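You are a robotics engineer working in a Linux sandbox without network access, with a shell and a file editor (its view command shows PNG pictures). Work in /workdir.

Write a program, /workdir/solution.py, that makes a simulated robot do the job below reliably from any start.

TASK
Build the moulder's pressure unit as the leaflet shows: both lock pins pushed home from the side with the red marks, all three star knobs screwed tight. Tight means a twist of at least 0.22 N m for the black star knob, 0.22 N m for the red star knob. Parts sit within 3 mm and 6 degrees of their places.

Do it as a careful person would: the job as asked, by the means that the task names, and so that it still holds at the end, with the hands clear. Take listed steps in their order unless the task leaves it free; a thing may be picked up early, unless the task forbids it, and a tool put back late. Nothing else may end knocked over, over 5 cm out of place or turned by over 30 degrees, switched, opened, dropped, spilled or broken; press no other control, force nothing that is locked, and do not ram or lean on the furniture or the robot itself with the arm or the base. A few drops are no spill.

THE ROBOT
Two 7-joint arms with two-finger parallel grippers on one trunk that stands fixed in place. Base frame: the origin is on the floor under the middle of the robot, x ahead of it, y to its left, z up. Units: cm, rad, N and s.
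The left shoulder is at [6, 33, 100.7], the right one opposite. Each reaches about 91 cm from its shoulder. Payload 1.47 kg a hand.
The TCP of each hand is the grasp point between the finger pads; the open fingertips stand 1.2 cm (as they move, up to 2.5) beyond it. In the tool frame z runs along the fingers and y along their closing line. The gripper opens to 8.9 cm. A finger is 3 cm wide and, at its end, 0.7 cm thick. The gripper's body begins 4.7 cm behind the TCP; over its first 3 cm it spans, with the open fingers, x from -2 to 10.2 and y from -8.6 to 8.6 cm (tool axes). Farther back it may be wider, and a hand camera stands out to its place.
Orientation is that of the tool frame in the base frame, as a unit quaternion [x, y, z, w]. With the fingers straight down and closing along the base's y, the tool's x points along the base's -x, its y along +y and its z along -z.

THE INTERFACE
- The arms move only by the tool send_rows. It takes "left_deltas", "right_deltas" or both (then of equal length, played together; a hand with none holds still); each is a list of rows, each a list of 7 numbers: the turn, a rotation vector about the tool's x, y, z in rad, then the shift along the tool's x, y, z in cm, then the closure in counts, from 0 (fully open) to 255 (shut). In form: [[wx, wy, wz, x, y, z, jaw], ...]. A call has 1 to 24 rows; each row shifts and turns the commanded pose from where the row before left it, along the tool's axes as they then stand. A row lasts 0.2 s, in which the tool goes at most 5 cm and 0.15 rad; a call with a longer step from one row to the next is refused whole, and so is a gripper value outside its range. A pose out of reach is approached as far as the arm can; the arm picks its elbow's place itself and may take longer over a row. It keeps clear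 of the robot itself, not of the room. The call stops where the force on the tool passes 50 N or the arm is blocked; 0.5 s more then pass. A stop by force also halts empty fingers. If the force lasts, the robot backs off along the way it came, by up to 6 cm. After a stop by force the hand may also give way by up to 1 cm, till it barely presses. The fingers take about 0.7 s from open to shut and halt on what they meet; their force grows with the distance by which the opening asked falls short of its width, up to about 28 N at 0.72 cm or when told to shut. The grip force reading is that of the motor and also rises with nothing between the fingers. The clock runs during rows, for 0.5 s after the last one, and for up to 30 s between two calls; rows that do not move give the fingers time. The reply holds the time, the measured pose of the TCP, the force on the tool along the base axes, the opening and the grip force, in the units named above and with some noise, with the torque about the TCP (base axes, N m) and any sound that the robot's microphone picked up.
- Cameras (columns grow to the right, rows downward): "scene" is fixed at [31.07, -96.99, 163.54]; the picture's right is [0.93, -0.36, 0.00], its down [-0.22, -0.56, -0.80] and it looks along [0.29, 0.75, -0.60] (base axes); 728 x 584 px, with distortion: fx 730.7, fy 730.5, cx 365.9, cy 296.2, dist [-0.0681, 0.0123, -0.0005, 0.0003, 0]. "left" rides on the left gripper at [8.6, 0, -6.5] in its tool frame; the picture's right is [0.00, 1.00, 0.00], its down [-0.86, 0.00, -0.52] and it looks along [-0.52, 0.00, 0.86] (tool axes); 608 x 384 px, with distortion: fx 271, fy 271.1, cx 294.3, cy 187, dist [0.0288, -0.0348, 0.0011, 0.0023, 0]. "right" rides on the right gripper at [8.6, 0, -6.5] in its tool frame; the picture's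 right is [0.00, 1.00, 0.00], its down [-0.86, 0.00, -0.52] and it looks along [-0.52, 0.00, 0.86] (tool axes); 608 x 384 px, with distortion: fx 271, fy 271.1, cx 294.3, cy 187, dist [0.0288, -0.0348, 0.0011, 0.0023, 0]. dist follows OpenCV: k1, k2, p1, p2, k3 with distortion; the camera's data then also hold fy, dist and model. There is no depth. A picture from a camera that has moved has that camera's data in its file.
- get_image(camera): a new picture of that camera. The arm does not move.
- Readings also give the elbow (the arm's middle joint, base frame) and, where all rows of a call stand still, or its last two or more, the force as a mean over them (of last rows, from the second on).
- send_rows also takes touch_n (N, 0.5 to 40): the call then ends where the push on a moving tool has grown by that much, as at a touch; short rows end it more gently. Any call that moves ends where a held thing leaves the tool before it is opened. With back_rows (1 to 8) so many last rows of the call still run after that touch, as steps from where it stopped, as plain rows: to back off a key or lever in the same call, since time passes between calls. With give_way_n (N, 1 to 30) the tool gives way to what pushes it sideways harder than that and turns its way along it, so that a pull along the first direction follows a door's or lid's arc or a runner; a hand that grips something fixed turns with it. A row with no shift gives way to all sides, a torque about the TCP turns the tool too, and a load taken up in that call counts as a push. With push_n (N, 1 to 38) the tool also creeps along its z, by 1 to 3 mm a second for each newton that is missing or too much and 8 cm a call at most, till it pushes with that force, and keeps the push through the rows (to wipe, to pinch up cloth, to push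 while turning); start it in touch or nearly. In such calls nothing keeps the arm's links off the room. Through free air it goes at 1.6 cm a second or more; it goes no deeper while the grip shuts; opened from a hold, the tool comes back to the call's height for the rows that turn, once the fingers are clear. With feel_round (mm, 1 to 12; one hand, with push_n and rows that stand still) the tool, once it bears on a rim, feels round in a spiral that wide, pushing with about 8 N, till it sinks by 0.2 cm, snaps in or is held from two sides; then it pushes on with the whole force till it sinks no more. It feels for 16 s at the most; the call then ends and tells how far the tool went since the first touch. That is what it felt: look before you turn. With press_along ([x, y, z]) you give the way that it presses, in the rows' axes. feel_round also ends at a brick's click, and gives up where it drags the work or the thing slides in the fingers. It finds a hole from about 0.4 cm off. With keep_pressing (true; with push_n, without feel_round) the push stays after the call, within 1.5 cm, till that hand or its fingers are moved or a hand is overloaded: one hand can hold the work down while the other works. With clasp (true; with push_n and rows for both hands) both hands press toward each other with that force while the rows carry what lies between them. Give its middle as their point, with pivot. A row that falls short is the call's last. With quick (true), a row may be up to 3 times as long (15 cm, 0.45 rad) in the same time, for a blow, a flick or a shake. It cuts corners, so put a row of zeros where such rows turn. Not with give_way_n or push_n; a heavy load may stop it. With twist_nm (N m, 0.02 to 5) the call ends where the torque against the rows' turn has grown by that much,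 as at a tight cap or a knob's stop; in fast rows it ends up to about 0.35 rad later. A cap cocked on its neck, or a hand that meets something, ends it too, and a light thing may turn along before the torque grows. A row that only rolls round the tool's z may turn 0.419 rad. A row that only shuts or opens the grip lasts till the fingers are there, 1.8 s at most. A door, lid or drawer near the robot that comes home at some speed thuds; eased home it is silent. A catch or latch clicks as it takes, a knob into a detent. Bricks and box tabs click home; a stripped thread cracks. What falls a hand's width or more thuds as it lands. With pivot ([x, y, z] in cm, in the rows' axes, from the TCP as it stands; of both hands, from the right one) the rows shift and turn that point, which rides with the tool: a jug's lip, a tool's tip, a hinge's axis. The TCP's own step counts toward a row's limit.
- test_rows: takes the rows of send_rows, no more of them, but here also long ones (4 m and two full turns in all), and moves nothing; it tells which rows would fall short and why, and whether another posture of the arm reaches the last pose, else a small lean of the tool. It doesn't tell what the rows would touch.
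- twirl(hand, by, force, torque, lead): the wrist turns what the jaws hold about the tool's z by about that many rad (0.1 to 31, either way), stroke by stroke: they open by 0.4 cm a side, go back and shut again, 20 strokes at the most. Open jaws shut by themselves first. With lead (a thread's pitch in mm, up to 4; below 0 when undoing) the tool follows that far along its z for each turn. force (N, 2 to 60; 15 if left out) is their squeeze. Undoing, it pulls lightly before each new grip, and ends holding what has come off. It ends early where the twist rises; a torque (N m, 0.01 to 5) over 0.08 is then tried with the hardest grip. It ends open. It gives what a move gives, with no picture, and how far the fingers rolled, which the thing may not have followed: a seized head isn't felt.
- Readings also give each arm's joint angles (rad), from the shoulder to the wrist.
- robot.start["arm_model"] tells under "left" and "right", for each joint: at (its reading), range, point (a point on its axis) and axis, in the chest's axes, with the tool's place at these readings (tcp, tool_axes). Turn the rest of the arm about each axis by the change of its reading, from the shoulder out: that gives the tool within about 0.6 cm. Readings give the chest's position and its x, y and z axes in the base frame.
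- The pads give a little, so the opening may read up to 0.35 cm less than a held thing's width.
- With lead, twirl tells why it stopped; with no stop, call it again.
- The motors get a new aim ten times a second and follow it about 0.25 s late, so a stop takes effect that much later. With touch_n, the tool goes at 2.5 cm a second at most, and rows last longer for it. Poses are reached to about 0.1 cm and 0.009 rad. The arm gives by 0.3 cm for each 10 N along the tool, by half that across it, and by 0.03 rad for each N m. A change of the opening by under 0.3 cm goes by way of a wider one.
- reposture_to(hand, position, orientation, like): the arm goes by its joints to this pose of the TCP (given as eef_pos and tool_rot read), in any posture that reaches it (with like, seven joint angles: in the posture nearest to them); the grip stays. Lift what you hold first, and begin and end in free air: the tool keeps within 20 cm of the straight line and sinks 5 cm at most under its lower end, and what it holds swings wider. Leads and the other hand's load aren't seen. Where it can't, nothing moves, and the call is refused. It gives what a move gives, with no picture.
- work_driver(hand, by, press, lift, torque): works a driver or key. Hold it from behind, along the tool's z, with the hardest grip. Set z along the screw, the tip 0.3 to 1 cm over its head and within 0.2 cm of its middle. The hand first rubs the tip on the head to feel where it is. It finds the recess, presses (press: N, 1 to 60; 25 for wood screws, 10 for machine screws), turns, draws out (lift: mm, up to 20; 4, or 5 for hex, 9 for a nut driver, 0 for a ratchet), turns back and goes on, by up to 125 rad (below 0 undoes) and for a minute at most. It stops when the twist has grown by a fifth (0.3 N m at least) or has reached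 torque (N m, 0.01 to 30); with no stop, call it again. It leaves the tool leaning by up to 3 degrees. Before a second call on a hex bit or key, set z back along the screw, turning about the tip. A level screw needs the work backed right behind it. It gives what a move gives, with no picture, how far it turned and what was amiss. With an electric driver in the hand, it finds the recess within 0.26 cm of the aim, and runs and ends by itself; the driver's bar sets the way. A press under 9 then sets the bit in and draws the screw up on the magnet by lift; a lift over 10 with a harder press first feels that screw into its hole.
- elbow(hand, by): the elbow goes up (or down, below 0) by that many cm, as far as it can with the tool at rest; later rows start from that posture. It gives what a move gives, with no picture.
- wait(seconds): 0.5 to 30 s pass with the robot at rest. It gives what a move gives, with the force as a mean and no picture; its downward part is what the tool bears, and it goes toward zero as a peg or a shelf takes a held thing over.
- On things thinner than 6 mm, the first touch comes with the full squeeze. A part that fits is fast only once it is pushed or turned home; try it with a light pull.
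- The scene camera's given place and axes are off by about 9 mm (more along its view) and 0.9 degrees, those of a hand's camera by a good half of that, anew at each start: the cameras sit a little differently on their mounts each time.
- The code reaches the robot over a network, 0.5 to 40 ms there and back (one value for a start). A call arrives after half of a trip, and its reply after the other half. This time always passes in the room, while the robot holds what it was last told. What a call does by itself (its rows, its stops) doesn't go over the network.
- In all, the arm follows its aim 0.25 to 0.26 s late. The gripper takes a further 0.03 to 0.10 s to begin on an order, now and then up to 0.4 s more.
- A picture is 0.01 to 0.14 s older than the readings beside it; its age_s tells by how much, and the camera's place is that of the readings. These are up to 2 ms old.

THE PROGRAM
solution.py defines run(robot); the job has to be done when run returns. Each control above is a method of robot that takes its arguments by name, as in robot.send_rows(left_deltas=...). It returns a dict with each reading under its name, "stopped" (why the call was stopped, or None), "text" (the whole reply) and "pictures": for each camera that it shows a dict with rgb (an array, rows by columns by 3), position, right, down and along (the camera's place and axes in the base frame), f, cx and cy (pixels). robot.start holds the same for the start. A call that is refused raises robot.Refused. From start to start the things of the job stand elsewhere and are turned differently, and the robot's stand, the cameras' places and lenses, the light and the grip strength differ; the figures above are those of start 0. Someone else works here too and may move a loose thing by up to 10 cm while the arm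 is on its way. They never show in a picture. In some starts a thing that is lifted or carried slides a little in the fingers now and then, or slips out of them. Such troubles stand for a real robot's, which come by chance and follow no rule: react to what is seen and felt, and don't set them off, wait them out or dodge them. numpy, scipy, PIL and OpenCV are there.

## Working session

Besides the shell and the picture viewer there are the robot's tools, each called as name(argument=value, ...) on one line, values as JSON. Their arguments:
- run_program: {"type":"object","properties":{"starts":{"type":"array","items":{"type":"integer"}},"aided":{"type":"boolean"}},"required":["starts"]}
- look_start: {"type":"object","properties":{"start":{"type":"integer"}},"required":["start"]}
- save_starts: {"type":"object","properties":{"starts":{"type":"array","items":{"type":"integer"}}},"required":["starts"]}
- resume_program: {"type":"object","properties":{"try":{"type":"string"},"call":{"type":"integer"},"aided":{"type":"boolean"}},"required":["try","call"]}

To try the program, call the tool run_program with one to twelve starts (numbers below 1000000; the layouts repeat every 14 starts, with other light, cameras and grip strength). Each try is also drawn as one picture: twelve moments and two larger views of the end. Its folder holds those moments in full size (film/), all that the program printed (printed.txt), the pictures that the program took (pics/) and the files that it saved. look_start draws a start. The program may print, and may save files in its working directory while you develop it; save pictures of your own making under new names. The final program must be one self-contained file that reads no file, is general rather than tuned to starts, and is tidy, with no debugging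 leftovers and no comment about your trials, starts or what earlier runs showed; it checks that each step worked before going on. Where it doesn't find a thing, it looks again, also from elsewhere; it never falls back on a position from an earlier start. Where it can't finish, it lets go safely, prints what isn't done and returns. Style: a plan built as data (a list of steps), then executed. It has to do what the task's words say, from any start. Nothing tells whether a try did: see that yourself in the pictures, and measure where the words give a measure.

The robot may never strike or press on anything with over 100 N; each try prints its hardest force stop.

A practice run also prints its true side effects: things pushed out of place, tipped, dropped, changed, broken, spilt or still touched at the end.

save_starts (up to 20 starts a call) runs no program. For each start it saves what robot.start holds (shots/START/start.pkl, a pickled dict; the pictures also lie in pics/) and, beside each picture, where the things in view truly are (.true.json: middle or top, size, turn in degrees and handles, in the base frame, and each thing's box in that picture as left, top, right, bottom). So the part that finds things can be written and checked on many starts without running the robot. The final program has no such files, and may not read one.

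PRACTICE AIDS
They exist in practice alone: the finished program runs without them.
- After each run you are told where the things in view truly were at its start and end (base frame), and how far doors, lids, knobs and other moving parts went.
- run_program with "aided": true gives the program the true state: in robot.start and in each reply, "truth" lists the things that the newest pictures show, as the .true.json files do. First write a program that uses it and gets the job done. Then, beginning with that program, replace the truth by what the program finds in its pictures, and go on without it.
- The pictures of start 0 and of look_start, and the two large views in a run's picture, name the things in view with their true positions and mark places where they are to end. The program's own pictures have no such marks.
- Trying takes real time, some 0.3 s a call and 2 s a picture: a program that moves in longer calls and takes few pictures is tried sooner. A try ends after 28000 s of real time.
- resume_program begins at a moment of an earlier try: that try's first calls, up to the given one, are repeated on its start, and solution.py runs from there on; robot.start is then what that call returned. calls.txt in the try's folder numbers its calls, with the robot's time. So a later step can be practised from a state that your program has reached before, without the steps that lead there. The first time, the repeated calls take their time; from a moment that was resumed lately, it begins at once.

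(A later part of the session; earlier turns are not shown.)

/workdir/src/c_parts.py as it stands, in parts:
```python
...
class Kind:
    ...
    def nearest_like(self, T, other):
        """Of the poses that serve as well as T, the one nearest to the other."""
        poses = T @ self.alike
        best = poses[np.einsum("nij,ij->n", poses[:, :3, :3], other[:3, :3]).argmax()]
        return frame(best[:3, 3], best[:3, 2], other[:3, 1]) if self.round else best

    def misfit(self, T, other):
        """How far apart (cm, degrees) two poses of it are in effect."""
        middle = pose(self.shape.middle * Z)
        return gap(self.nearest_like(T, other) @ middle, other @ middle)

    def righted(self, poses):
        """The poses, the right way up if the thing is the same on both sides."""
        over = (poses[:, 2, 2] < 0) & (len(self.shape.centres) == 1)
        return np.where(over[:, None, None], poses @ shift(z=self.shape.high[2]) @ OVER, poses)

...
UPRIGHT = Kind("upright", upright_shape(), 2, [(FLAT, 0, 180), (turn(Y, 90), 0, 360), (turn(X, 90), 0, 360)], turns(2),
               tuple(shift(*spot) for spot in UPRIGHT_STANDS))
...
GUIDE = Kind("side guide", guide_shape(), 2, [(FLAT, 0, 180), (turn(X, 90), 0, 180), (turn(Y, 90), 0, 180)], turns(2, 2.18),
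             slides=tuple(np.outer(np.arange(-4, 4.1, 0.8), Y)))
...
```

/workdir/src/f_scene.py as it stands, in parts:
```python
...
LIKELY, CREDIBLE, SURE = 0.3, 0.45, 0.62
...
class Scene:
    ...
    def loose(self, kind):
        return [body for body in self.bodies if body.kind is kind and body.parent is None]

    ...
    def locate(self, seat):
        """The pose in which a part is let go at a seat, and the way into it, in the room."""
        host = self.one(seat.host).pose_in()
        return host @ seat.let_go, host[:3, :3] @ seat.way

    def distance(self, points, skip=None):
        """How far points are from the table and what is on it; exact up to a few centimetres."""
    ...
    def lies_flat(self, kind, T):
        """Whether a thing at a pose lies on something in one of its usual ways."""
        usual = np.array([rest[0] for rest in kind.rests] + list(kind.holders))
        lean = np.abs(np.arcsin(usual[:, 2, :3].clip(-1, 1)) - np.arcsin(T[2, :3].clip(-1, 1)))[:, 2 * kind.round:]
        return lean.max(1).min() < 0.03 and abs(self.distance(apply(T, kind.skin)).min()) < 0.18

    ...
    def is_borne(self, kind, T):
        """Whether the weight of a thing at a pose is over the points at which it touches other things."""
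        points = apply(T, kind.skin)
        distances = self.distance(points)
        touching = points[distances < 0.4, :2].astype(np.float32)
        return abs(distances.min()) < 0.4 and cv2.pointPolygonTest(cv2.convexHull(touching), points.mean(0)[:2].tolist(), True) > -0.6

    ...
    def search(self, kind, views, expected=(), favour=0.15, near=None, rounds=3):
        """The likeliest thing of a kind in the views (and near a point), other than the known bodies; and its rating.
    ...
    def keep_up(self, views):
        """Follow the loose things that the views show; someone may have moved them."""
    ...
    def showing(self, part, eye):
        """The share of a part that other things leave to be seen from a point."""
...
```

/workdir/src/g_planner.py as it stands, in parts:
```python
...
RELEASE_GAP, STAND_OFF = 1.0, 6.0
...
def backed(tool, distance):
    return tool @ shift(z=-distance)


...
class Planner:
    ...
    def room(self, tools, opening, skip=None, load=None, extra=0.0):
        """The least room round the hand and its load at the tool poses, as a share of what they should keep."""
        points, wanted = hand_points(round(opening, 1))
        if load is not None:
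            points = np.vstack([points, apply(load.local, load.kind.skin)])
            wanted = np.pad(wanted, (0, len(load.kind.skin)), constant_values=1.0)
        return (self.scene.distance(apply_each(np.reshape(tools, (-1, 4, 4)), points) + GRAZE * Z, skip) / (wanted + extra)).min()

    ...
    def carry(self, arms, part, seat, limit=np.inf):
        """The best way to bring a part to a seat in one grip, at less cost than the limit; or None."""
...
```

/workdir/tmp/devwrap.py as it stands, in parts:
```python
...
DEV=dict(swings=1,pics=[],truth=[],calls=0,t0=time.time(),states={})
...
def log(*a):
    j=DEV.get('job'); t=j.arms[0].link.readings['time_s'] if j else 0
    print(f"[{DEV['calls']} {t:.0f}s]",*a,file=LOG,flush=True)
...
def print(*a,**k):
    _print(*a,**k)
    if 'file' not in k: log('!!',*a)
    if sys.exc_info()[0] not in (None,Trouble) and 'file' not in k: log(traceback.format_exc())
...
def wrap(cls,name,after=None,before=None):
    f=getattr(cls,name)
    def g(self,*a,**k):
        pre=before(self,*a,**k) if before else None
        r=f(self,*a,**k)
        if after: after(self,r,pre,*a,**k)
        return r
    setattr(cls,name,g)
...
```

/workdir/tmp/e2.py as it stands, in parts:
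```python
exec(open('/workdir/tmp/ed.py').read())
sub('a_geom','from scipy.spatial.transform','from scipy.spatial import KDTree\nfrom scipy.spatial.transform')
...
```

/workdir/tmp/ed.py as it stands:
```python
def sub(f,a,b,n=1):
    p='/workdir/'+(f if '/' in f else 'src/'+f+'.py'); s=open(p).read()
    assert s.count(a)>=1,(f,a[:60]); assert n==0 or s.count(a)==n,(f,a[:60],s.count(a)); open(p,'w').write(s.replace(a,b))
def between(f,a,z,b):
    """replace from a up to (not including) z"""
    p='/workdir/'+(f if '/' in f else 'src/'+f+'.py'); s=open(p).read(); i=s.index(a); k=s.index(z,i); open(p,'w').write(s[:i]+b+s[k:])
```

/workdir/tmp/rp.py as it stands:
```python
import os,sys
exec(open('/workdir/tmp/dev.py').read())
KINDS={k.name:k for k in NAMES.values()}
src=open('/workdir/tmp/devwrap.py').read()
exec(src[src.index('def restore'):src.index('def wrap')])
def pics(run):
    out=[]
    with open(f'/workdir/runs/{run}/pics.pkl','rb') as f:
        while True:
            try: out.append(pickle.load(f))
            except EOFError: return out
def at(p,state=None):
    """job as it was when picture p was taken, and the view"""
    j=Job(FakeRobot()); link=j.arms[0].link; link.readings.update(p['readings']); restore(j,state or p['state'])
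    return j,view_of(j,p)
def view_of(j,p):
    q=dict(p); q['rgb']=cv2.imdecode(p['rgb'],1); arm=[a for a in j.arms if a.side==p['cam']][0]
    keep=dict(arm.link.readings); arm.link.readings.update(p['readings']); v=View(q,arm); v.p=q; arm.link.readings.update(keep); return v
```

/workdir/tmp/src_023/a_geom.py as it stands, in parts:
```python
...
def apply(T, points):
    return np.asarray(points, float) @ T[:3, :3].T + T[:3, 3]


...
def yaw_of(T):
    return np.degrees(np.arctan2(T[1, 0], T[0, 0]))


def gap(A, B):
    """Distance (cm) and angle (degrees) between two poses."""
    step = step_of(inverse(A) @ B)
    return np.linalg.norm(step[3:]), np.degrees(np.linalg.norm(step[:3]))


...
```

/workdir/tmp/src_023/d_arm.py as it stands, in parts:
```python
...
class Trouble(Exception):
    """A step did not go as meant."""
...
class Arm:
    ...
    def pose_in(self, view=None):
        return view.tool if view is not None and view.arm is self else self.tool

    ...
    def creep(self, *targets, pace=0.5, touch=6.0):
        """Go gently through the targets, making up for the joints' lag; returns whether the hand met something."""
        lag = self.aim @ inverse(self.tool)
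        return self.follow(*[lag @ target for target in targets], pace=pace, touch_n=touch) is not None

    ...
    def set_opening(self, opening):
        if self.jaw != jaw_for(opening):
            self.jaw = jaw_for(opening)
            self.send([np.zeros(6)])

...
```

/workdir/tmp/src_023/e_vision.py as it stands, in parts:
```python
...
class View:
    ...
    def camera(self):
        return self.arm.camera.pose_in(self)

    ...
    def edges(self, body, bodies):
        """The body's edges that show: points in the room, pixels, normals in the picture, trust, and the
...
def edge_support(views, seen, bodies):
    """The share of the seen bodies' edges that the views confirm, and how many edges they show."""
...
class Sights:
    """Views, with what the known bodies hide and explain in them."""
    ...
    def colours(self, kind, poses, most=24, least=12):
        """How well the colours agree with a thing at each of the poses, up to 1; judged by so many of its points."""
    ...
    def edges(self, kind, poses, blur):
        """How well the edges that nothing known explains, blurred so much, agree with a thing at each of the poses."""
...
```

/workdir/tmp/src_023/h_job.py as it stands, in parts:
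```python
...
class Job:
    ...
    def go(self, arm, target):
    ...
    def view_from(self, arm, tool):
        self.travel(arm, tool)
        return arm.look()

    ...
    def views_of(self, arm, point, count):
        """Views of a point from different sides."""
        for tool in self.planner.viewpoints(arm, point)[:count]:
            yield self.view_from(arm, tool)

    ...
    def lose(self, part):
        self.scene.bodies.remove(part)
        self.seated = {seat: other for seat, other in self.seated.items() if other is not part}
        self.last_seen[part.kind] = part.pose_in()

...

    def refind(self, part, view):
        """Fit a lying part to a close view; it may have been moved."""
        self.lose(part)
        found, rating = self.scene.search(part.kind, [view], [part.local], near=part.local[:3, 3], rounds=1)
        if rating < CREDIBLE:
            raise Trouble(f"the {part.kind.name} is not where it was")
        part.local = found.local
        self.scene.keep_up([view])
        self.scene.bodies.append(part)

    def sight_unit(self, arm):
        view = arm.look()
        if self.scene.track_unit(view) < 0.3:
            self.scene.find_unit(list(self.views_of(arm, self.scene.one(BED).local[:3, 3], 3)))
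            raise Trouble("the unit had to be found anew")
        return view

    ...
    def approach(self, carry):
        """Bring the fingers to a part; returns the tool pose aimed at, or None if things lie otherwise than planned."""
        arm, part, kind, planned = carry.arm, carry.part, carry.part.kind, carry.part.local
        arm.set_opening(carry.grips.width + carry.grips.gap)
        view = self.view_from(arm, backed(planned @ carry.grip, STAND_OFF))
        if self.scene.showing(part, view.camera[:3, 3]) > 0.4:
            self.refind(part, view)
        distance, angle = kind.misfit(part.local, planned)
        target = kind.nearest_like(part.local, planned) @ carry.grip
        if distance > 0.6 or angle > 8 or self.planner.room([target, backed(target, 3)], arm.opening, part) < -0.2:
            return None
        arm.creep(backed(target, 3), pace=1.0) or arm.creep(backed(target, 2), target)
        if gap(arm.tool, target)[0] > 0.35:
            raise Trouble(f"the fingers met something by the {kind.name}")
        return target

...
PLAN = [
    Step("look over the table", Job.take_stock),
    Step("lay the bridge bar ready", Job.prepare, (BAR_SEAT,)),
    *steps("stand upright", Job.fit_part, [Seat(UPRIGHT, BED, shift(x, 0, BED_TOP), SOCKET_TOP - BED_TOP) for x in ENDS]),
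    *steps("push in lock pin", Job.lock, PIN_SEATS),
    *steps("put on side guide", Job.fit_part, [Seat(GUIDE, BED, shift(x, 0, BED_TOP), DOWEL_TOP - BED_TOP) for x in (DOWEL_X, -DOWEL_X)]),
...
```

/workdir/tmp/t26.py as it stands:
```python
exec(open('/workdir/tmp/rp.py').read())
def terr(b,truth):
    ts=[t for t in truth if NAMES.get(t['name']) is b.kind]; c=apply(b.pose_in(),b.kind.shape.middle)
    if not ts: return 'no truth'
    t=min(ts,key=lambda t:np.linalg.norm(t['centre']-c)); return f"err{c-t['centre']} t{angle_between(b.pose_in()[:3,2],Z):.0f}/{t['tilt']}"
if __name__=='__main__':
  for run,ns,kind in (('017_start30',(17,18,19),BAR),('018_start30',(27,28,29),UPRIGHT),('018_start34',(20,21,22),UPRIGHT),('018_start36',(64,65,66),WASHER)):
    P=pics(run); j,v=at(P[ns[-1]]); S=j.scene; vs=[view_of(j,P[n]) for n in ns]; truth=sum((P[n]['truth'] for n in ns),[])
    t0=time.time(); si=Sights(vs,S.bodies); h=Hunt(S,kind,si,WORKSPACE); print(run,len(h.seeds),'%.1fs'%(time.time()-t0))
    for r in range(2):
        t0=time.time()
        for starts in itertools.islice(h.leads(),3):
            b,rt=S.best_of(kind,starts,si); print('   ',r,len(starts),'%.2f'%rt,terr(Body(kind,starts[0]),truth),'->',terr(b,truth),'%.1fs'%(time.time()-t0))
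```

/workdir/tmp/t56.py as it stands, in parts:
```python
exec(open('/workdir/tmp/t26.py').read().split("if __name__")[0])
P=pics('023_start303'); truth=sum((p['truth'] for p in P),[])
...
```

View /workdir/tmp/a.png

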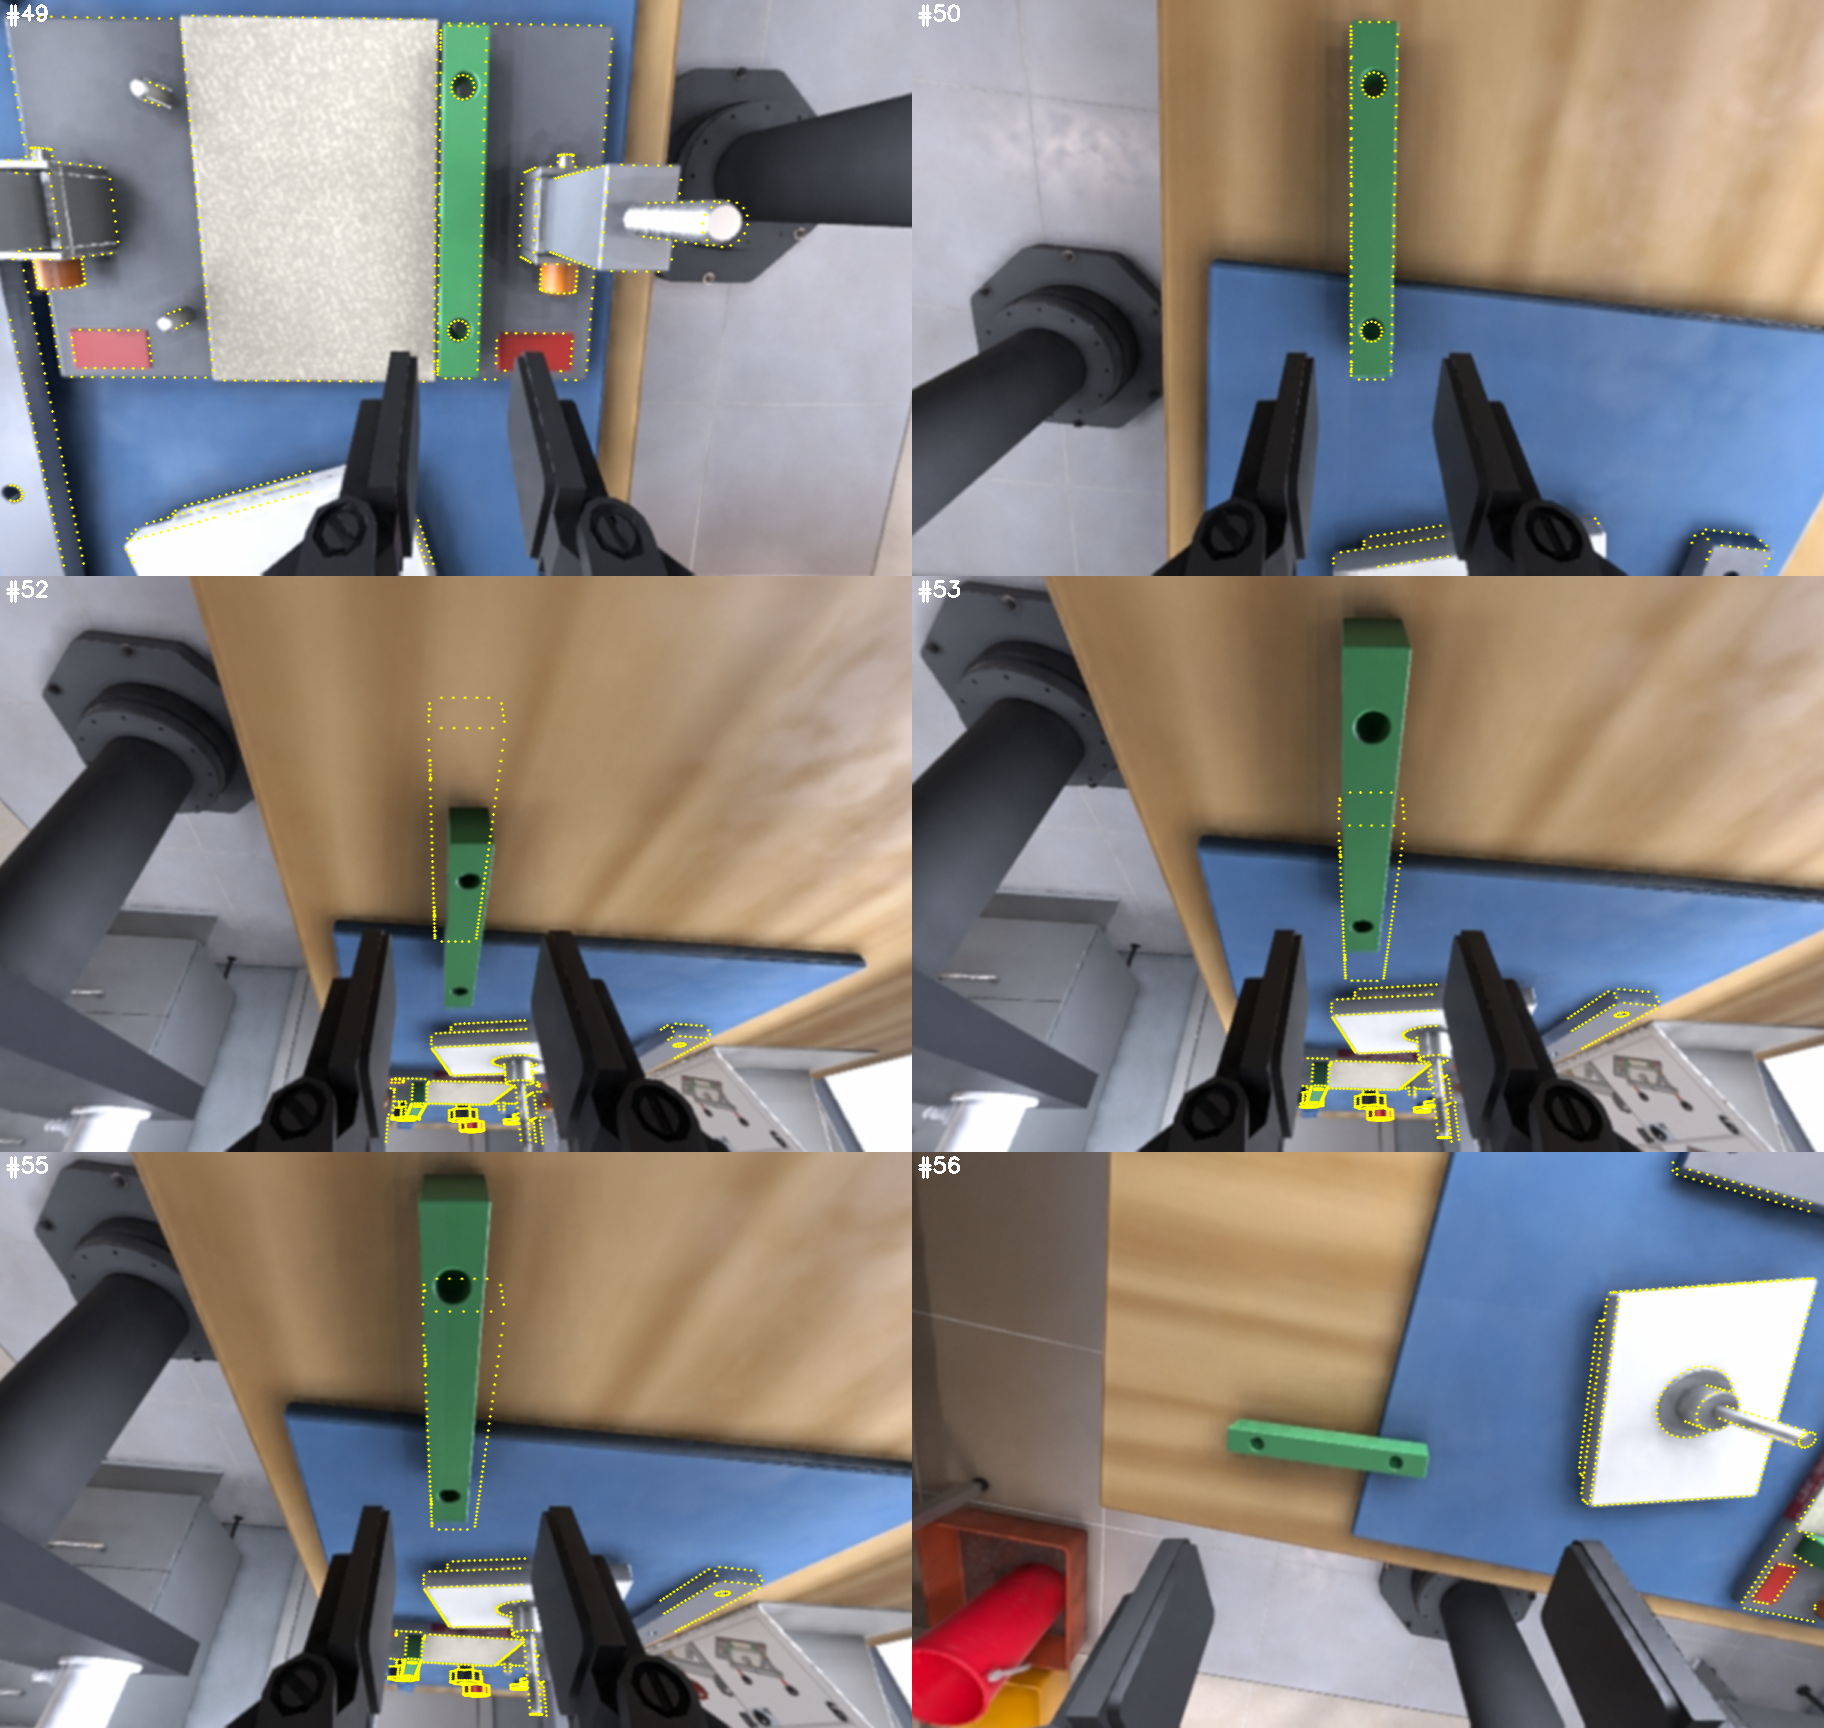

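```bash
cd /workdir; export OMP_NUM_THREADS=1 OPENBLAS_NUM_THREADS=1; cat > tmp/t59.py <<'E'
exec(open('/workdir/tmp/t26.py').read().split("if __name__")[0])
for run,n,kind,w in (('022_start311',50,GUIDE,[59.74,47.31,74.81]),('022_start313',20,UPRIGHT,[59.47,-9.49,74.98])):
    p=pics(run)[n]; j,v=at(p); S=j.scene
    part=min(S.loose(kind),key=lambda b:np.linalg.norm(b.local[:3,3]-w)); S.bodies.remove(part)
    si=Sights([v],[S.board,*S.bodies])
    def rep(b,r): print('  %.2f'%r,terr(b,p['truth']),'sup',np.round(edge_support([v],[b],S.bodies),2),'col',si.colours(kind,b.local[None]),'stray',si.edges(kind,b.local[None],1),'borne',S.is_borne(kind,b.local),'flat',S.lies_flat(kind,b.local),'dist %.2f'%S.distance(apply(b.local,kind.skin)).min())
    rep(part,0)
    old=S.best_of
    def bo(k,st,s):
        b,r=old(k,st,s); rep(b,r); return b,r
    S.best_of=bo
    f,r=S.search(kind,[v],[part.local],near=part.local[:3,3],rounds=1)
    print([ (t['centre'],t.get('size'),t['yaw']) for t in p['truth'] if 'board' in t['name']],S.board.local[:3,3],yaw_of(S.board.local))
E
python tmp/t59.py; cat tmp/o2.txt
```

```text
  0.00 err[ 0.01 -0.08  0.09] t6/6 sup [  0.54 124.25] col [1.] stray [0.46] borne True flat False dist 0.11
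  0.57 err[ 0.05 -0.85  0.06] t6/6 sup [  0.65 124.25] col [1.] stray [0.27] borne True flat False dist 0.01
  0.63 err[-0.03 -0.01  0.07] t7/6 sup [  0.71 124.25] col [1.] stray [0.45] borne True flat False dist -0.02
  0.75 err[-0.23  3.98 -1.  ] t90/6 sup [ 0.84 82.25] col [0.91] stray [0.33] borne True flat True dist -0.00
[([69.5, 4.5, 75.2], [80.0, 33.0, 2.4], -90.0)] [69.55  4.52 75.  ] -89.9487711245038
  0.00 err[-0.03  0.03  0.02] t0/0 sup [ 0.62 69.91] col [0.84] stray [0.23] borne True flat True dist -0.04
  0.57 err[-0.04  0.03  0.03] t0/0 sup [ 0.68 69.91] col [0.84] stray [0.23] borne True flat True dist -0.03
  0.58 err[-9.13  4.07 -4.28] t111/0 sup [ 0.68 77.87] col [0.99] stray [0.28] borne True flat False dist -0.34
  0.57 err[ -8.19 -11.63  -0.78] t22/0 sup [ 0.7  45.32] col [1.] stray [0.24] borne True flat False dist -0.01
  0.72 err[-0.02  0.47  0.24] t11/0 sup [ 0.85 72.91] col [1.] stray [0.27] borne True flat False dist -0.16
[([69.5, 9.5, 75.2], [80.0, 33.0, 2.4], -90.0)] [69.52  9.62 75.  ] -90.01707051433932
0 20s n 15 bad []
```

```bash
cd /workdir; export OMP_NUM_THREADS=1 OPENBLAS_NUM_THREADS=1; cat > tmp/e1.py <<'E'
exec(open('/workdir/tmp/ed.py').read())
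between('h_job','    def refind(self, part, view):','    def sight_unit','''    def refind(self, part, view):
        """Fit a lying part to a close view. If it does not seem to lie as it did, look from other sides too."""
        kind, views = part.kind, [view]
        self.lose(part)
        found, rating = self.scene.search(kind, views, [part.local], near=part.local[:3, 3], rounds=1)
        if rating > LIKELY and (rating < CREDIBLE or not kind.agree(found.local, part.local)):
            views += self.views_of(view.arm, apply(found.local, kind.shape.middle), 2)
            found, rating = self.scene.search(kind, views, [found.local, part.local], favour=0, near=found.local[:3, 3], rounds=1)
        if rating < CREDIBLE:
            raise Trouble(f"the {kind.name} is not where it was")
        part.local = found.local
        self.scene.keep_up(views)
        self.scene.bodies.append(part)

''')
between('h_job','        view = self.view_from(arm, backed(planned @ carry.grip, STAND_OFF))','        arm.creep(backed(target, 3), pace=1.0) or','''        ready = backed(planned @ carry.grip, STAND_OFF)
        view = self.view_from(arm, ready)
        if self.scene.showing(part, view.camera[:3, 3]) > 0.4:
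            self.refind(part, view)
        target = kind.nearest_like(part.local, planned) @ carry.grip
        if not kind.agree(part.local, planned) or self.planner.room([target, backed(target, 3)], arm.opening, part) < -0.2:
            return None
        self.go(arm, ready)
''')
sub('c_parts','''    def righted(self, poses):''','''    def agree(self, T, other):
        """Whether a grip that was chosen for one pose of it serves for the other."""
        distance, angle = self.misfit(T, other)
        return distance < 0.6 and angle < 8

    def righted(self, poses):''')
E
python tmp/e1.py; cat src/d_arm.py | sed -n 95,219p; cat tmp/o2.txt
```

```text
        return self.reading("joint angles")

    def pose_in(self, view=None):
        return view.tool if view is not None and view.arm is self else self.tool

    def bearing(self, position):
        return np.degrees(np.arctan2(position[1] - self.shoulder[1], position[0] - self.shoulder[0]))

    def spare_reach(self, tools):
        """How much farther the arm could stretch at each tool pose."""
        x, y, z = np.einsum("nij,ni->jn", tools[:, :3, :3], self.shoulder - tools[:, :3, 3])
        return self.span - np.hypot(np.hypot(x, y) - self.wrist_aside, z + self.wrist_back)

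    def forward(self, joints):
        """Tool poses, and the points and axes of the joints, for rows of joint angles."""
        change = np.atleast_2d(joints) - self.zero
        T = np.tile(np.eye(4), (len(change), 1, 1))
        points, axes = np.empty((2, len(change), 7, 3))
        for j, (point, axis) in enumerate(zip(self.points, self.axes)):
            points[:, j], axes[:, j] = T[:, :3, :3] @ point + T[:, :3, 3], T[:, :3, :3] @ axis
            K, angle = skew(axis), change[:, j, None, None]
            T[:, :3, :3] = T[:, :3, :3] @ (np.eye(3) + np.sin(angle) * K + (1 - np.cos(angle)) * K @ K)
            T[:, :3, 3] = points[:, j] - T[:, :3, :3] @ point
        return T @ self.home, points, axes

    def elbow_up(self, tools):
        """Rough joint angles for tool poses."""
        wrist = tools[:, :3, 3] - 12 * tools[:, :3, 2] - self.shoulder
        joints = np.tile([0, 0.4, 0, 1.4, 0, 1.3, 0], (len(tools), 1))
        joints[:, 0] = np.arctan2(wrist[:, 1], wrist[:, 0]) * self.axes[0, 2]
        T, _, axes = self.forward(joints)
        swing = unit(np.cross(tools[:, :3, 2], T[:, :3, 2])) * np.radians(angle_between(tools[:, :3, 2], T[:, :3, 2]))[:, None]
        wanted = Rotation.from_rotvec(swing).apply(tools[:, :3, 0])
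        joints[:, 6] = np.arctan2((np.cross(T[:, :3, 0], wanted) * axes[:, 6]).sum(1), (T[:, :3, 0] * wanted).sum(1))
        return joints

    def solve(self, tools, like=None):
        """Joint angles for tool poses, like the given ones or with the elbow up; and whether each pose is reached."""
        tools = np.reshape(tools, (-1, 4, 4))
        joints = self.elbow_up(tools) if like is None else np.tile(like, (len(tools), 1))
        miss, busy = np.zeros(len(tools)), np.arange(len(tools))
        for _ in range(30):
            joints = np.clip(joints, self.low, self.high)
            T, points, axes = self.forward(joints[busy])
            error = np.hstack([20 * rotation_vector(tools[busy, :3, :3] @ T[:, :3, :3].transpose(0, 2, 1)),
                               tools[busy, :3, 3] - T[:, :3, 3]])
            J = np.concatenate([20 * axes, np.cross(axes, T[:, None, :3, 3] - points)], 2)
            urge = (J @ error[..., None])[..., 0]
            J[((joints[busy] <= self.low) & (urge < 0)) | ((joints[busy] >= self.high) & (urge > 0))] = 0
            step = (J @ np.linalg.solve(J.transpose(0, 2, 1) @ J + 3 * np.eye(6), error[..., None]))[..., 0]
            joints[busy] += step / np.maximum(1, np.abs(step).max(1, keepdims=True) / 0.4)
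            miss[busy] = np.linalg.norm(error, axis=1)
            busy = busy[miss[busy] > 0.02]
            if not len(busy):
                break
        return np.clip(joints, self.low, self.high), miss < 0.05

    def send(self, steps, **options):
        """Play rows made of these steps; returns why the robot stopped early, or None."""
        for first in range(0, len(steps), 24):
            batch = steps[first:first + 24]
            reply = self.link.call("send_rows", **{f"{self.side}_deltas": [[*map(float, step), self.jaw] for step in batch]}, **options)
            for step in batch:
                self.aim = self.aim @ nudge(step)
            if reply["stopped"] or gap(self.aim, self.tool)[0] > 1.5:
                self.aim = self.tool
                return reply["stopped"] or "the hand fell short"
        return None

    def follow(self, *targets, pace=3.0, **options):
        """Go along straight lines through the targets, by pace cm a row."""
        steps, here = [], self.aim
        for target in targets:
            distance, angle = gap(here, target)
            count = int(max(1, np.ceil(distance / pace), np.ceil(angle / 7.5)))
            way = [blend(here, target, k / count) for k in range(count + 1)]
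            steps += [step_of(inverse(a) @ b) for a, b in zip(way, way[1:])]
            here = target
        return self.send(steps, **options)

    def move(self, *targets, **options):
        stopped = self.follow(*targets, **options)
        if stopped:
            raise Trouble(f"the {self.side} hand was stopped: {stopped}")

    def creep(self, *targets, pace=0.5, touch=6.0):
        """Go gently through the targets, making up for the joints' lag; returns whether the hand met something."""
        lag = self.aim @ inverse(self.tool)
        return self.follow(*[lag @ target for target in targets], pace=pace, touch_n=touch) is not None

    def roll(self, angle, pace, advance=0.0, **options):
        """Turn about the tool's z and advance along it; returns why the robot stopped early, or None."""
        count = int(np.ceil(abs(angle) / pace))
        return self.send([np.array([0, 0, angle, 0, 0, advance]) / count] * count, **options)

    def roll_back(self, target):
        """Go to a pose that differs from the present one by less than a turn backward about the tool's z."""
        angle = (np.radians(yaw_of(inverse(self.aim) @ target)) - 0.3) % (2 * np.pi) - 2 * np.pi + 0.3
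        self.roll(angle, 0.4)
        self.move(target)

    def twist(self):
        """The torque about the vertical on the hand at rest."""
        self.link.call("wait", seconds=0.5)
        return self.reading("moment")[2]

    def swing(self, target, joints):
        """Go by the joints to the target, in the given posture; by rows along the same path if that is refused."""
        try:
            reply = self.link.call("reposture_to", hand=self.side, position=target[:3, 3].tolist(), like=joints.tolist(),
                                   orientation=Rotation.from_matrix(target[:3, :3]).as_quat().tolist())
        except Trouble:
            return self.move(*self.forward(np.linspace(self.joints, joints, 13)[1:-1])[0], target)
        self.aim = self.tool if reply["stopped"] else target
        if reply["stopped"] or gap(self.tool, target)[0] > 1.5:
            raise Trouble(f"the {self.side} arm did not get through: {reply['stopped']}")

    def set_opening(self, opening):
        if self.jaw != jaw_for(opening):
            self.jaw = jaw_for(opening)
            self.send([np.zeros(6)])

    def look(self):
        self.link.call("wait", seconds=0.5)
        return View(self.link.call("get_image", camera=self.side)["pictures"][self.side], self)
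0 20s n 15 bad []
1 20s n 15 bad []
2 22s n 15 bad []
```

```bash
cd /workdir; cat tmp/devwrap.py
```

```text
# dev-only logging: wraps the job's methods, saves pictures and states
import pickle,time,traceback,sys
np.set_printoptions(precision=2,suppress=True,linewidth=200)
DEV=dict(swings=1,pics=[],truth=[],calls=0,t0=time.time(),states={})
NAMES={'moulder bed':BED,'side guide':GUIDE,'bridge upright':UPRIGHT,'lock pin':PIN,'nylon washer':WASHER,'pressure plate':PLATE,'gap sleeve':SLEEVE,'bridge bar':BAR,'black star knob':BLACK_KNOB,'red star knob':RED_KNOB,'blue parts board':BOARD}
KINDS={k.name:k for k in NAMES.values()}
LOG=open('log.txt','w')
def log(*a):
    j=DEV.get('job'); t=j.arms[0].link.readings['time_s'] if j else 0
    print(f"[{DEV['calls']} {t:.0f}s]",*a,file=LOG,flush=True)
_print=print
def print(*a,**k):
    _print(*a,**k)
    if 'file' not in k: log('!!',*a)
    if sys.exc_info()[0] not in (None,Trouble) and 'file' not in k: log(traceback.format_exc())
def err(body):
    ts=[t for t in DEV['truth'] if NAMES.get(t['name']) is body.kind]
    if not ts: return ''
    T=body.pose_in(); c=apply(T,body.kind.shape.middle); t=min(ts,key=lambda t:np.linalg.norm(t['centre']-c))
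    yaw='' if body.kind.round else ' y%.1f'%((yaw_of(T)-t['yaw']+90)%180-90)
    return f"err{c-t['centre']} t{angle_between(T[:3,2],Z):.0f}/{t['tilt']}{yaw}"
def snapshot(j):
    B=j.scene.bodies
    par=lambda b:None if b.parent is None else b.parent.side if isinstance(b.parent,Arm) else B.index(b.parent) if b.parent in B else None
    seats=[s.arguments[0] if s.arguments else None for s in PLAN]
    return dict(board=j.scene.board and j.scene.board.local,bodies=[(b.kind.name,b.local,par(b)) for b in B],seated={seats.index(s):B.index(b) for s,b in j.seated.items() if b in B},
        arms={a.side:(a.camera.local,list(a.board_colours),a.jaw,a.held_width,a.aim) for a in j.arms},calls=DEV['calls'])
def restore(j,st):
    A={a.side:a for a in j.arms}; j.scene.board=None if st['board'] is None else Body(BOARD,st['board']); B=j.scene.bodies=[Body(KINDS[n],T) for n,T,_ in st['bodies']]
    for a in j.arms: a.held=None
    for b,(_,_,p) in zip(B,st['bodies']):
        b.parent=None if p is None else A[p] if isinstance(p,str) else B[p]
        if isinstance(p,str): A[p].held=b
    j.seated={PLAN[i].arguments[0]:B[k] for i,k in st['seated'].items()}
    for s,(c,bc,jaw,w,aim) in st['arms'].items(): a=A[s]; a.camera.local,a.board_colours,a.jaw,a.held_width,a.aim=c,list(bc),jaw,w,aim
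def wrap(cls,name,after=None,before=None):
    f=getattr(cls,name)
    def g(self,*a,**k):
        pre=before(self,*a,**k) if before else None
        r=f(self,*a,**k)
        if after: after(self,r,pre,*a,**k)
        return r
    setattr(cls,name,g)
def on_call(self,r,pre,control,**k):
    DEV['calls']+=1
    if control=='get_image':
        DEV['truth']=r.get('truth') or []; s=k['camera']; p=dict(r['pictures'][s]); p['rgb']=cv2.imencode('.png',p['rgb'])[1]
        p.update(cam=s,truth=DEV['truth'],readings={k:v for k,v in self.readings.items() if k.startswith(('left','right'))},state=snapshot(DEV['job']))
        with open('pics.pkl','ab') as f: pickle.dump(p,f)
        DEV['pics'].append(1)
    elif r['stopped'] and 'as was asked' not in r['stopped']: log('   stop:',r['stopped'][:150])
    for w in('thud','crack','click'):
        if w in r['text']: i=r['text'].index(w); log('   SOUND',r['text'][max(0,i-60):i+60].replace('\n',' '))
wrap(Link,'call',on_call)
pic=lambda:f"#{len(DEV['pics'])-1}"
def lean(T,arm): return "(%.0f,%.0f h%.0f)"%(*np.degrees(np.arcsin(T[2,:2].clip(-1,1))),(yaw_of(T@turn(Z,90))+90-arm.bearing(T[:3,3])+180)%360-180)
wrap(Scene,'search',lambda s,r,p,kind,*a,**k:log(f"  search {kind.name} {pic()} {r[1]:.2f}",r[0] and (r[0].local[:3,3],err(r[0]))) if len(a[0])!=8 or r[1]<0.5 else 0)
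wrap(Scene,'track_unit',lambda s,r,p,v,*a,**k:log(f"  unit {pic()} {r:.2f} moved",step_of(inverse(p)@s.one(BED).local)[2:]*[57.3,1,1,1],err(s.one(BED))) if DEV.get('lastunit') is not v and not DEV.update(lastunit=v) else 0,lambda s,*a,**k:s.one(BED).local)
def moved_by(part,p):
    d=step_of(part.kind.nearest_like(part.local,p)@inverse(p)); c=apply(part.local,part.kind.shape.middle)-apply(p,part.kind.shape.middle); return f"d{c} r{np.degrees(d[:3]).round(1)}"
wrap(Scene,'track_held',lambda s,r,p,v,part,*a:log(f"  held {pic()} {r:.2f}",moved_by(part,p),err(part),'open',v.arm.opening),lambda s,v,part,*a:part.local)
wrap(Scene,'track_placed',lambda s,r,p,v,part,seat:log(f"  placed {pic()} {r:.2f}",moved_by(part,p),err(part)),lambda s,v,part,seat:part.local)
wrap(Job,'pick',lambda j,r,p,c:log('  picked' if r else '  replan',c.arm.opening),lambda j,c:log(f" pick {c.part.kind.name} {c.arm.side} {c.cost:.1f} at {c.part.local[:3,3]}",lean(c.part.local@c.grip,c.arm),lean(c.goal,c.arm)))
wrap(Job,'press_in',lambda j,r,p,arm,seat,goal:log('  press_in',r,'off',(arm.tool-goal)[:3,3],'F',arm.reading('contact_force'),'M',arm.reading('moment')))
wrap(Job,'inspect',lambda j,r,p,arm,seat,out:log('  inspect out %.2f'%r) if seat.kind is PIN or abs(r-out)>.12 else 0)
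wrap(Arm,'creep',lambda a,r,p,*t,**k:log('   touch' if r else '   NOtouch',k.get('touch',6),'short',(a.tool-t[-1])[:3,3],'F',a.reading('contact_force')) if r or k.get('pace')==0.15 else 0)
wrap(Arm,'creep',lambda a,r,p,*t,**k:DEV.update(creep=(t[-1],a.tool)))
wrap(Arm,'set_opening',lambda a,r,p,o:log('   shut',a.opening,'before',step_of(inverse(DEV['creep'][0])@DEV['creep'][1])[3:],'after',step_of(inverse(DEV['creep'][0])@a.tool)*np.r_[[57]*3,1,1,1],'F',a.reading('contact_force')) if o==0 and gap(DEV['creep'][0],a.tool)[0]<1 else 0)
wrap(Job,'push_pin',lambda j,r,p,seat,push:log('  pushed, felt out %.2f'%r,push.arm.side,lean(push.goal,push.arm)))
wrap(Arm,'swing',lambda a,r,p,*t:log('   swing %.0f cm %.1f s'%(gap(p[0],a.tool)[0],a.link.readings['time_s']-p[1])) if a.held and DEV.get('swings') else 0,lambda a,*t:(a.tool,a.link.readings['time_s']))
wrap(Arm,'twist',lambda a,r,p:DEV.setdefault('tw',[]).append(r))
wrap(Job,'tighten',lambda j,r,p,arm:log('  tighten',r,np.array(DEV.pop('tw'))))
wrap(Job,'run_down',lambda j,r,p,arm,start,t:log('  run_down',arm.side,lean(start,arm),'calls',DEV['calls']-p),lambda *a:DEV['calls'])
wrap(Job,'__init__',lambda j,r,p,robot:DEV.update(job=j))
def on_step(j,step):
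    n=PLAN.index(step); log(f"== {n} {step.name} real {time.time()-DEV['t0']:.0f}"); DEV['states'][n]=snapshot(j); pickle.dump(DEV['states'],open('states.pkl','wb'))
wrap(Job,'attempt',None,on_step)
wrap(Job,'shove',lambda j,r,p,c:log('  shoved'),lambda j,c:log(f" shove {'press' if c.grips is presses() else 'push'} {c.part.kind.name} {c.arm.side} {c.cost:.1f} at {c.part.local[:3,3]} by",(c.goal-c.part.local@c.grip)[:3,3],lean(c.goal,c.arm)))
wrap(Arm,'follow',lambda a,r,p,*t,**k:log('   pushed along',r,(a.tool-p)[:3,3],'F',a.reading('contact_force')) if 'push_n' in k else 0,lambda a,*t,**k:a.tool)
def dev_run(robot,resume=None,last=99,lose=None):
    if 'arm_model' not in robot.start: robot.start['arm_model']=pickle.load(open('/workdir/shots/0/start.pkl','rb'))['arm_model']
    job=Job(robot); first=0
    if resume:
        st=pickle.load(open(f'/workdir/runs/{resume[0]}/states.pkl','rb'))[resume[1]]; restore(job,st); first=resume[1]; DEV['calls']=st['calls']
    if lose:
        job.lose(min(job.scene.bodies,key=lambda b:np.linalg.norm(b.pose_in()[:2,3]-lose[:2]))); job.last_seen[KINDS[lose[4]]]=shift(*lose[2:4],80)
        for a in job.arms: a.aim,a.jaw=a.tool,jaw_for(a.opening)
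    try:
        for step in PLAN[first:last+1]:
            if not job.attempt(step): print('Not done',step.name); break
        job.withdraw(); log('end real %.0f'%(time.time()-DEV['t0']))
    except Exception: print(traceback.format_exc())
```

```bash
cd /workdir; export OMP_NUM_THREADS=1 OPENBLAS_NUM_THREADS=1; cat > tmp/e1.py <<'E'
exec(open('/workdir/tmp/ed.py').read())
sub('h_job','''        self.go(arm, ready)
''','''        if gap(arm.aim, ready)[0] > 1:
            self.go(arm, ready)
''')
sub('tmp/devwrap.py','def dev_run(robot,resume=None,last=99,lose=None):','''def maybe_drop(a,r,p,*t):
    step=DEV.get('step')
    if a.held and step in DEV.get('drops',{}):
        goal=DEV['job'].scene.locate(PLAN[step].arguments[0])[0]; far=np.linalg.norm((a.held.pose_in()-goal)[:2,3])
        if far<DEV['drops'][step]:
            del DEV['drops'][step]; log('   INJECTED drop at',a.held.pose_in()[:3,3],'far %.1f'%far)
            a.set_opening(a.held_width+1.0); a.set_opening(0); raise Trouble('injected drop')
wrap(Arm,'swing',maybe_drop)
wrap(Job,'attempt',None,lambda j,step:DEV.update(step=PLAN.index(step)))
def dev_run(robot,resume=None,last=99,lose=None,drops=0,among=range(2,16)):
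    rnd=np.random.default_rng(int(abs(sum(robot.start['left_eef_pos'])+7*sum(robot.start['right_contact_force']))*1000))
    DEV['drops']={int(k):rnd.choice([4,8,12,16,22,30]) for k in rnd.choice(list(among),drops,replace=False)}; log('drops',DEV['drops'])''')
E
python tmp/e1.py; sleep 200; cat tmp/o2.txt
```

```text
0 20s n 15 bad []
1 20s n 15 bad []
2 22s n 15 bad []
      pressure plate 0.35 err[ 32.82 -46.02   1.57] t119/5   [91.42  5.43 82.48]
      pressure plate 0.44 err[ 33.58 -33.66   3.71] t92/5  borne [89.8  16.34 82.77]
      pressure plate 0.35 err[ 36.07 -69.44  -1.78] t137/5  borne [ 98.74 -20.63  80.17]
3 20s n 15 bad []
4 19s n 15 bad []
5 32s n 15 bad []
      upright 0.54 err[31.53 12.31 -4.75] t99/0  borne [90.38  7.96 76.23]
      upright 0.45 err[31.32  5.3  -5.3 ] t90/0 flat borne [91.29 -9.43 74.91]
      upright 0.59 err[31.27 30.26 -5.11] t90/0  borne [90.57 26.01 75.13]
      upright 0.47 err[-9.07 32.21 -0.93] t18/0  borne [49.43 21.42 74.28]
      upright 0.56 err[31.68 15.59 -5.08] t90/0  borne [91.3   0.84 75.14]
      upright 0.43 err[-9.18 18.21 -1.04] t167/0   [51.29  8.   84.27]
      upright 0.38 err[-9.22 -3.12 -0.67] t164/0   [ 51.22 -13.76  84.57]
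      upright 0.38 err[30.71 25.74 -5.34] t90/0 flat borne [90.66 11.01 74.86]
      upright 0.50 err[30.45 33.36 -4.68] t90/0  borne [89.79 29.11 75.49]
      upright 0.39 err[31.06 13.95 -5.31] t90/0 flat borne [90.7   9.7  74.88]
      upright 0.36 err[-9.43 -2.41 -1.76] t151/0   [50.97 -9.54 83.04]
      upright 0.35 err[-9.06  7.63 -0.81] t169/0   [51.34 -1.53 84.55]
      upright 0.38 err[-9.39 33.35 -2.35] t58/0   [49.64 19.42 75.08]
      upright 0.53 err[-0.02 -0.03  0.05] t0/0 flat borne 
      upright 0.37 err[30.88 15.01 -3.91] t75/0   [91.22 10.51 74.92]
      upright 0.47 err[-9.3  -7.44 -1.13] t164/0   [ 51.1  -22.34  84.12]
      upright 0.50 err[-9.11  6.97 -1.11] t170/0  borne [51.27 -2.35 84.26]
      upright 0.37 err[30.83 22.7  -5.31] t90/0 flat borne [90.55 18.44 74.9 ]
      upright 0.41 err[32.82 34.61 -5.3 ] t90/0 flat borne [90.45 20.2  74.91]
      upright 0.42 err[30.82  2.44 -4.48] t88/0  borne [90.33 -1.81 75.53]
      upright 0.56 err[31.41 17.2  -4.74] t95/0  borne [90.7   2.48 75.95]
      upright 0.48 err[30.38 31.16 -4.48] t85/0  borne [90.   26.89 75.26]
      upright 0.44 err[-9.24 18.64 -1.28] t163/0   [51.23  8.01 83.95]
      upright 0.35 err[-9.67 -3.2  -3.1 ] t123/0   [50.4  -8.33 79.96]
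      upright 0.47 err[30.89 13.89 -4.56] t103/0  borne [89.49  9.44 76.79]
      upright 0.56 err[31.16 23.14 -4.61] t90/0  borne [90.53 18.89 75.54]
      upright 0.46 err[-9.26 -8.37 -0.92] t167/0   [ 51.15 -23.68  84.4 ]
6 22s n 15 bad []
      upright 0.37 err[-9.06 15.85 -1.39] t166/0   [51.44 10.5  83.89]
      upright 0.46 err[-9.12 -0.99 -1.05] t13/0  borne [ 49.3  -11.57  74.03]
      upright 0.38 err[31.98 24.39 -5.32] t90/0 flat borne [91.44 14.64 74.88]
      upright 0.37 err[-9.49 19.45 -3.5 ] t129/0   [50.6  19.01 79.97]
      upright 0.41 err[-8.95 -8.78 -0.85] t26/0   [ 49.47 -21.77  74.62]
      upright 0.48 err[-9.02 16.96 -1.13] t19/0  borne [49.51 13.92 74.12]
      upright 0.41 err[-9.59 36.71 -3.48] t127/0   [50.63 36.34 79.89]
      upright 0.50 err[-9.1  28.31 -0.41] t16/0  borne [49.45 22.73 74.74]
      upright 0.49 err[33.38 31.36 -4.39] t100/0  borne [90.89 22.09 76.72]
      upright 0.41 err[-9.34 35.95 -2.36] t132/0   [50.88 35.3  81.34]
      upright 0.41 err[ -9.11 -10.35  -1.43] t161/0   [ 51.5  -20.06  83.74]
      upright 0.47 err[31.83 26.13 -5.04] t91/0  borne [90.51 26.82 75.24]
      upright 0.45 err[33.04 20.25 -4.87] t90/0 flat borne [91.23 10.67 75.32]
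7 28s n 15 bad []
      upright 0.40 err[30.1  21.33 -4.32] t89/0  borne [90.22 10.91 75.79]
      upright 0.47 err[-9.35 47.98 -3.16] t127/0   [50.54 36.55 80.18]
      upright 0.38 err[29.85 19.14 -4.87] t91/0  borne [90.26  8.67 75.44]
      upright 0.39 err[30.36 16.56 -4.85] t90/0 flat borne [89.08 -4.26 75.35]
      upright 0.43 err[-8.93 47.33 -1.05] t167/0   [51.37 32.41 84.26]
      upright 0.36 err[32.71 46.32 -1.99] t144/0   [89.04 29.98 82.47]
      upright 0.54 err[32.16 29.17 -4.94] t90/0  borne [92.27 18.75 75.28]
      upright 0.49 err[-9.18 47.3  -2.35] t134/0   [50.82 35.4  81.51]
      upright 0.47 err[-9.1  26.96 -1.43] t158/0   [51.17  9.65 83.64]
      upright 0.42 err[33.9  43.64 -4.95] t90/0  borne [93.95 33.24 75.3 ]
      upright 0.51 err[32.12 29.48 -4.82] t94/0  borne [91.98 19.09 75.76]
      upright 0.45 err[-9.02 28.15 -1.07] t165/0   [51.27 13.42 84.22]
      upright 0.40 err[29.34 19.02 -4.17] t111/0  borne [88.6   8.33 77.9 ]
      upright 0.38 err[-9.14  0.14 -0.74] t169/0   [ 51.28 -22.04  84.61]
      upright 0.42 err[-9.03 48.01 -1.5 ] t168/0   [51.31 32.77 83.83]
      upright 0.50 err[-9.1  27.   -1.42] t167/0   [51.21 10.74 83.89]
      upright 0.46 err[-9.06 26.81 -1.25] t159/0   [51.22  9.61 83.85]
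      upright 0.49 err[-9.35 47.76 -3.18] t125/0   [50.51 36.42 80.03]
      upright 0.40 err[33.39 44.97 -4.15] t108/0  borne [90.63 24.82 77.67]
      upright 0.59 err[-8.95 -1.09 -0.98] t16/0  borne [ 49.34 -15.7   74.17]
8 19s n 15 bad []
9 20s n 15 bad []
10 30s n 15 bad []
      side guide 0.50 err[-0.33  0.45 -0.28] t90/10 flat borne [57.97 54.53 75.81]
11 16s n 15 bad []
12 19s n 15 bad []
```

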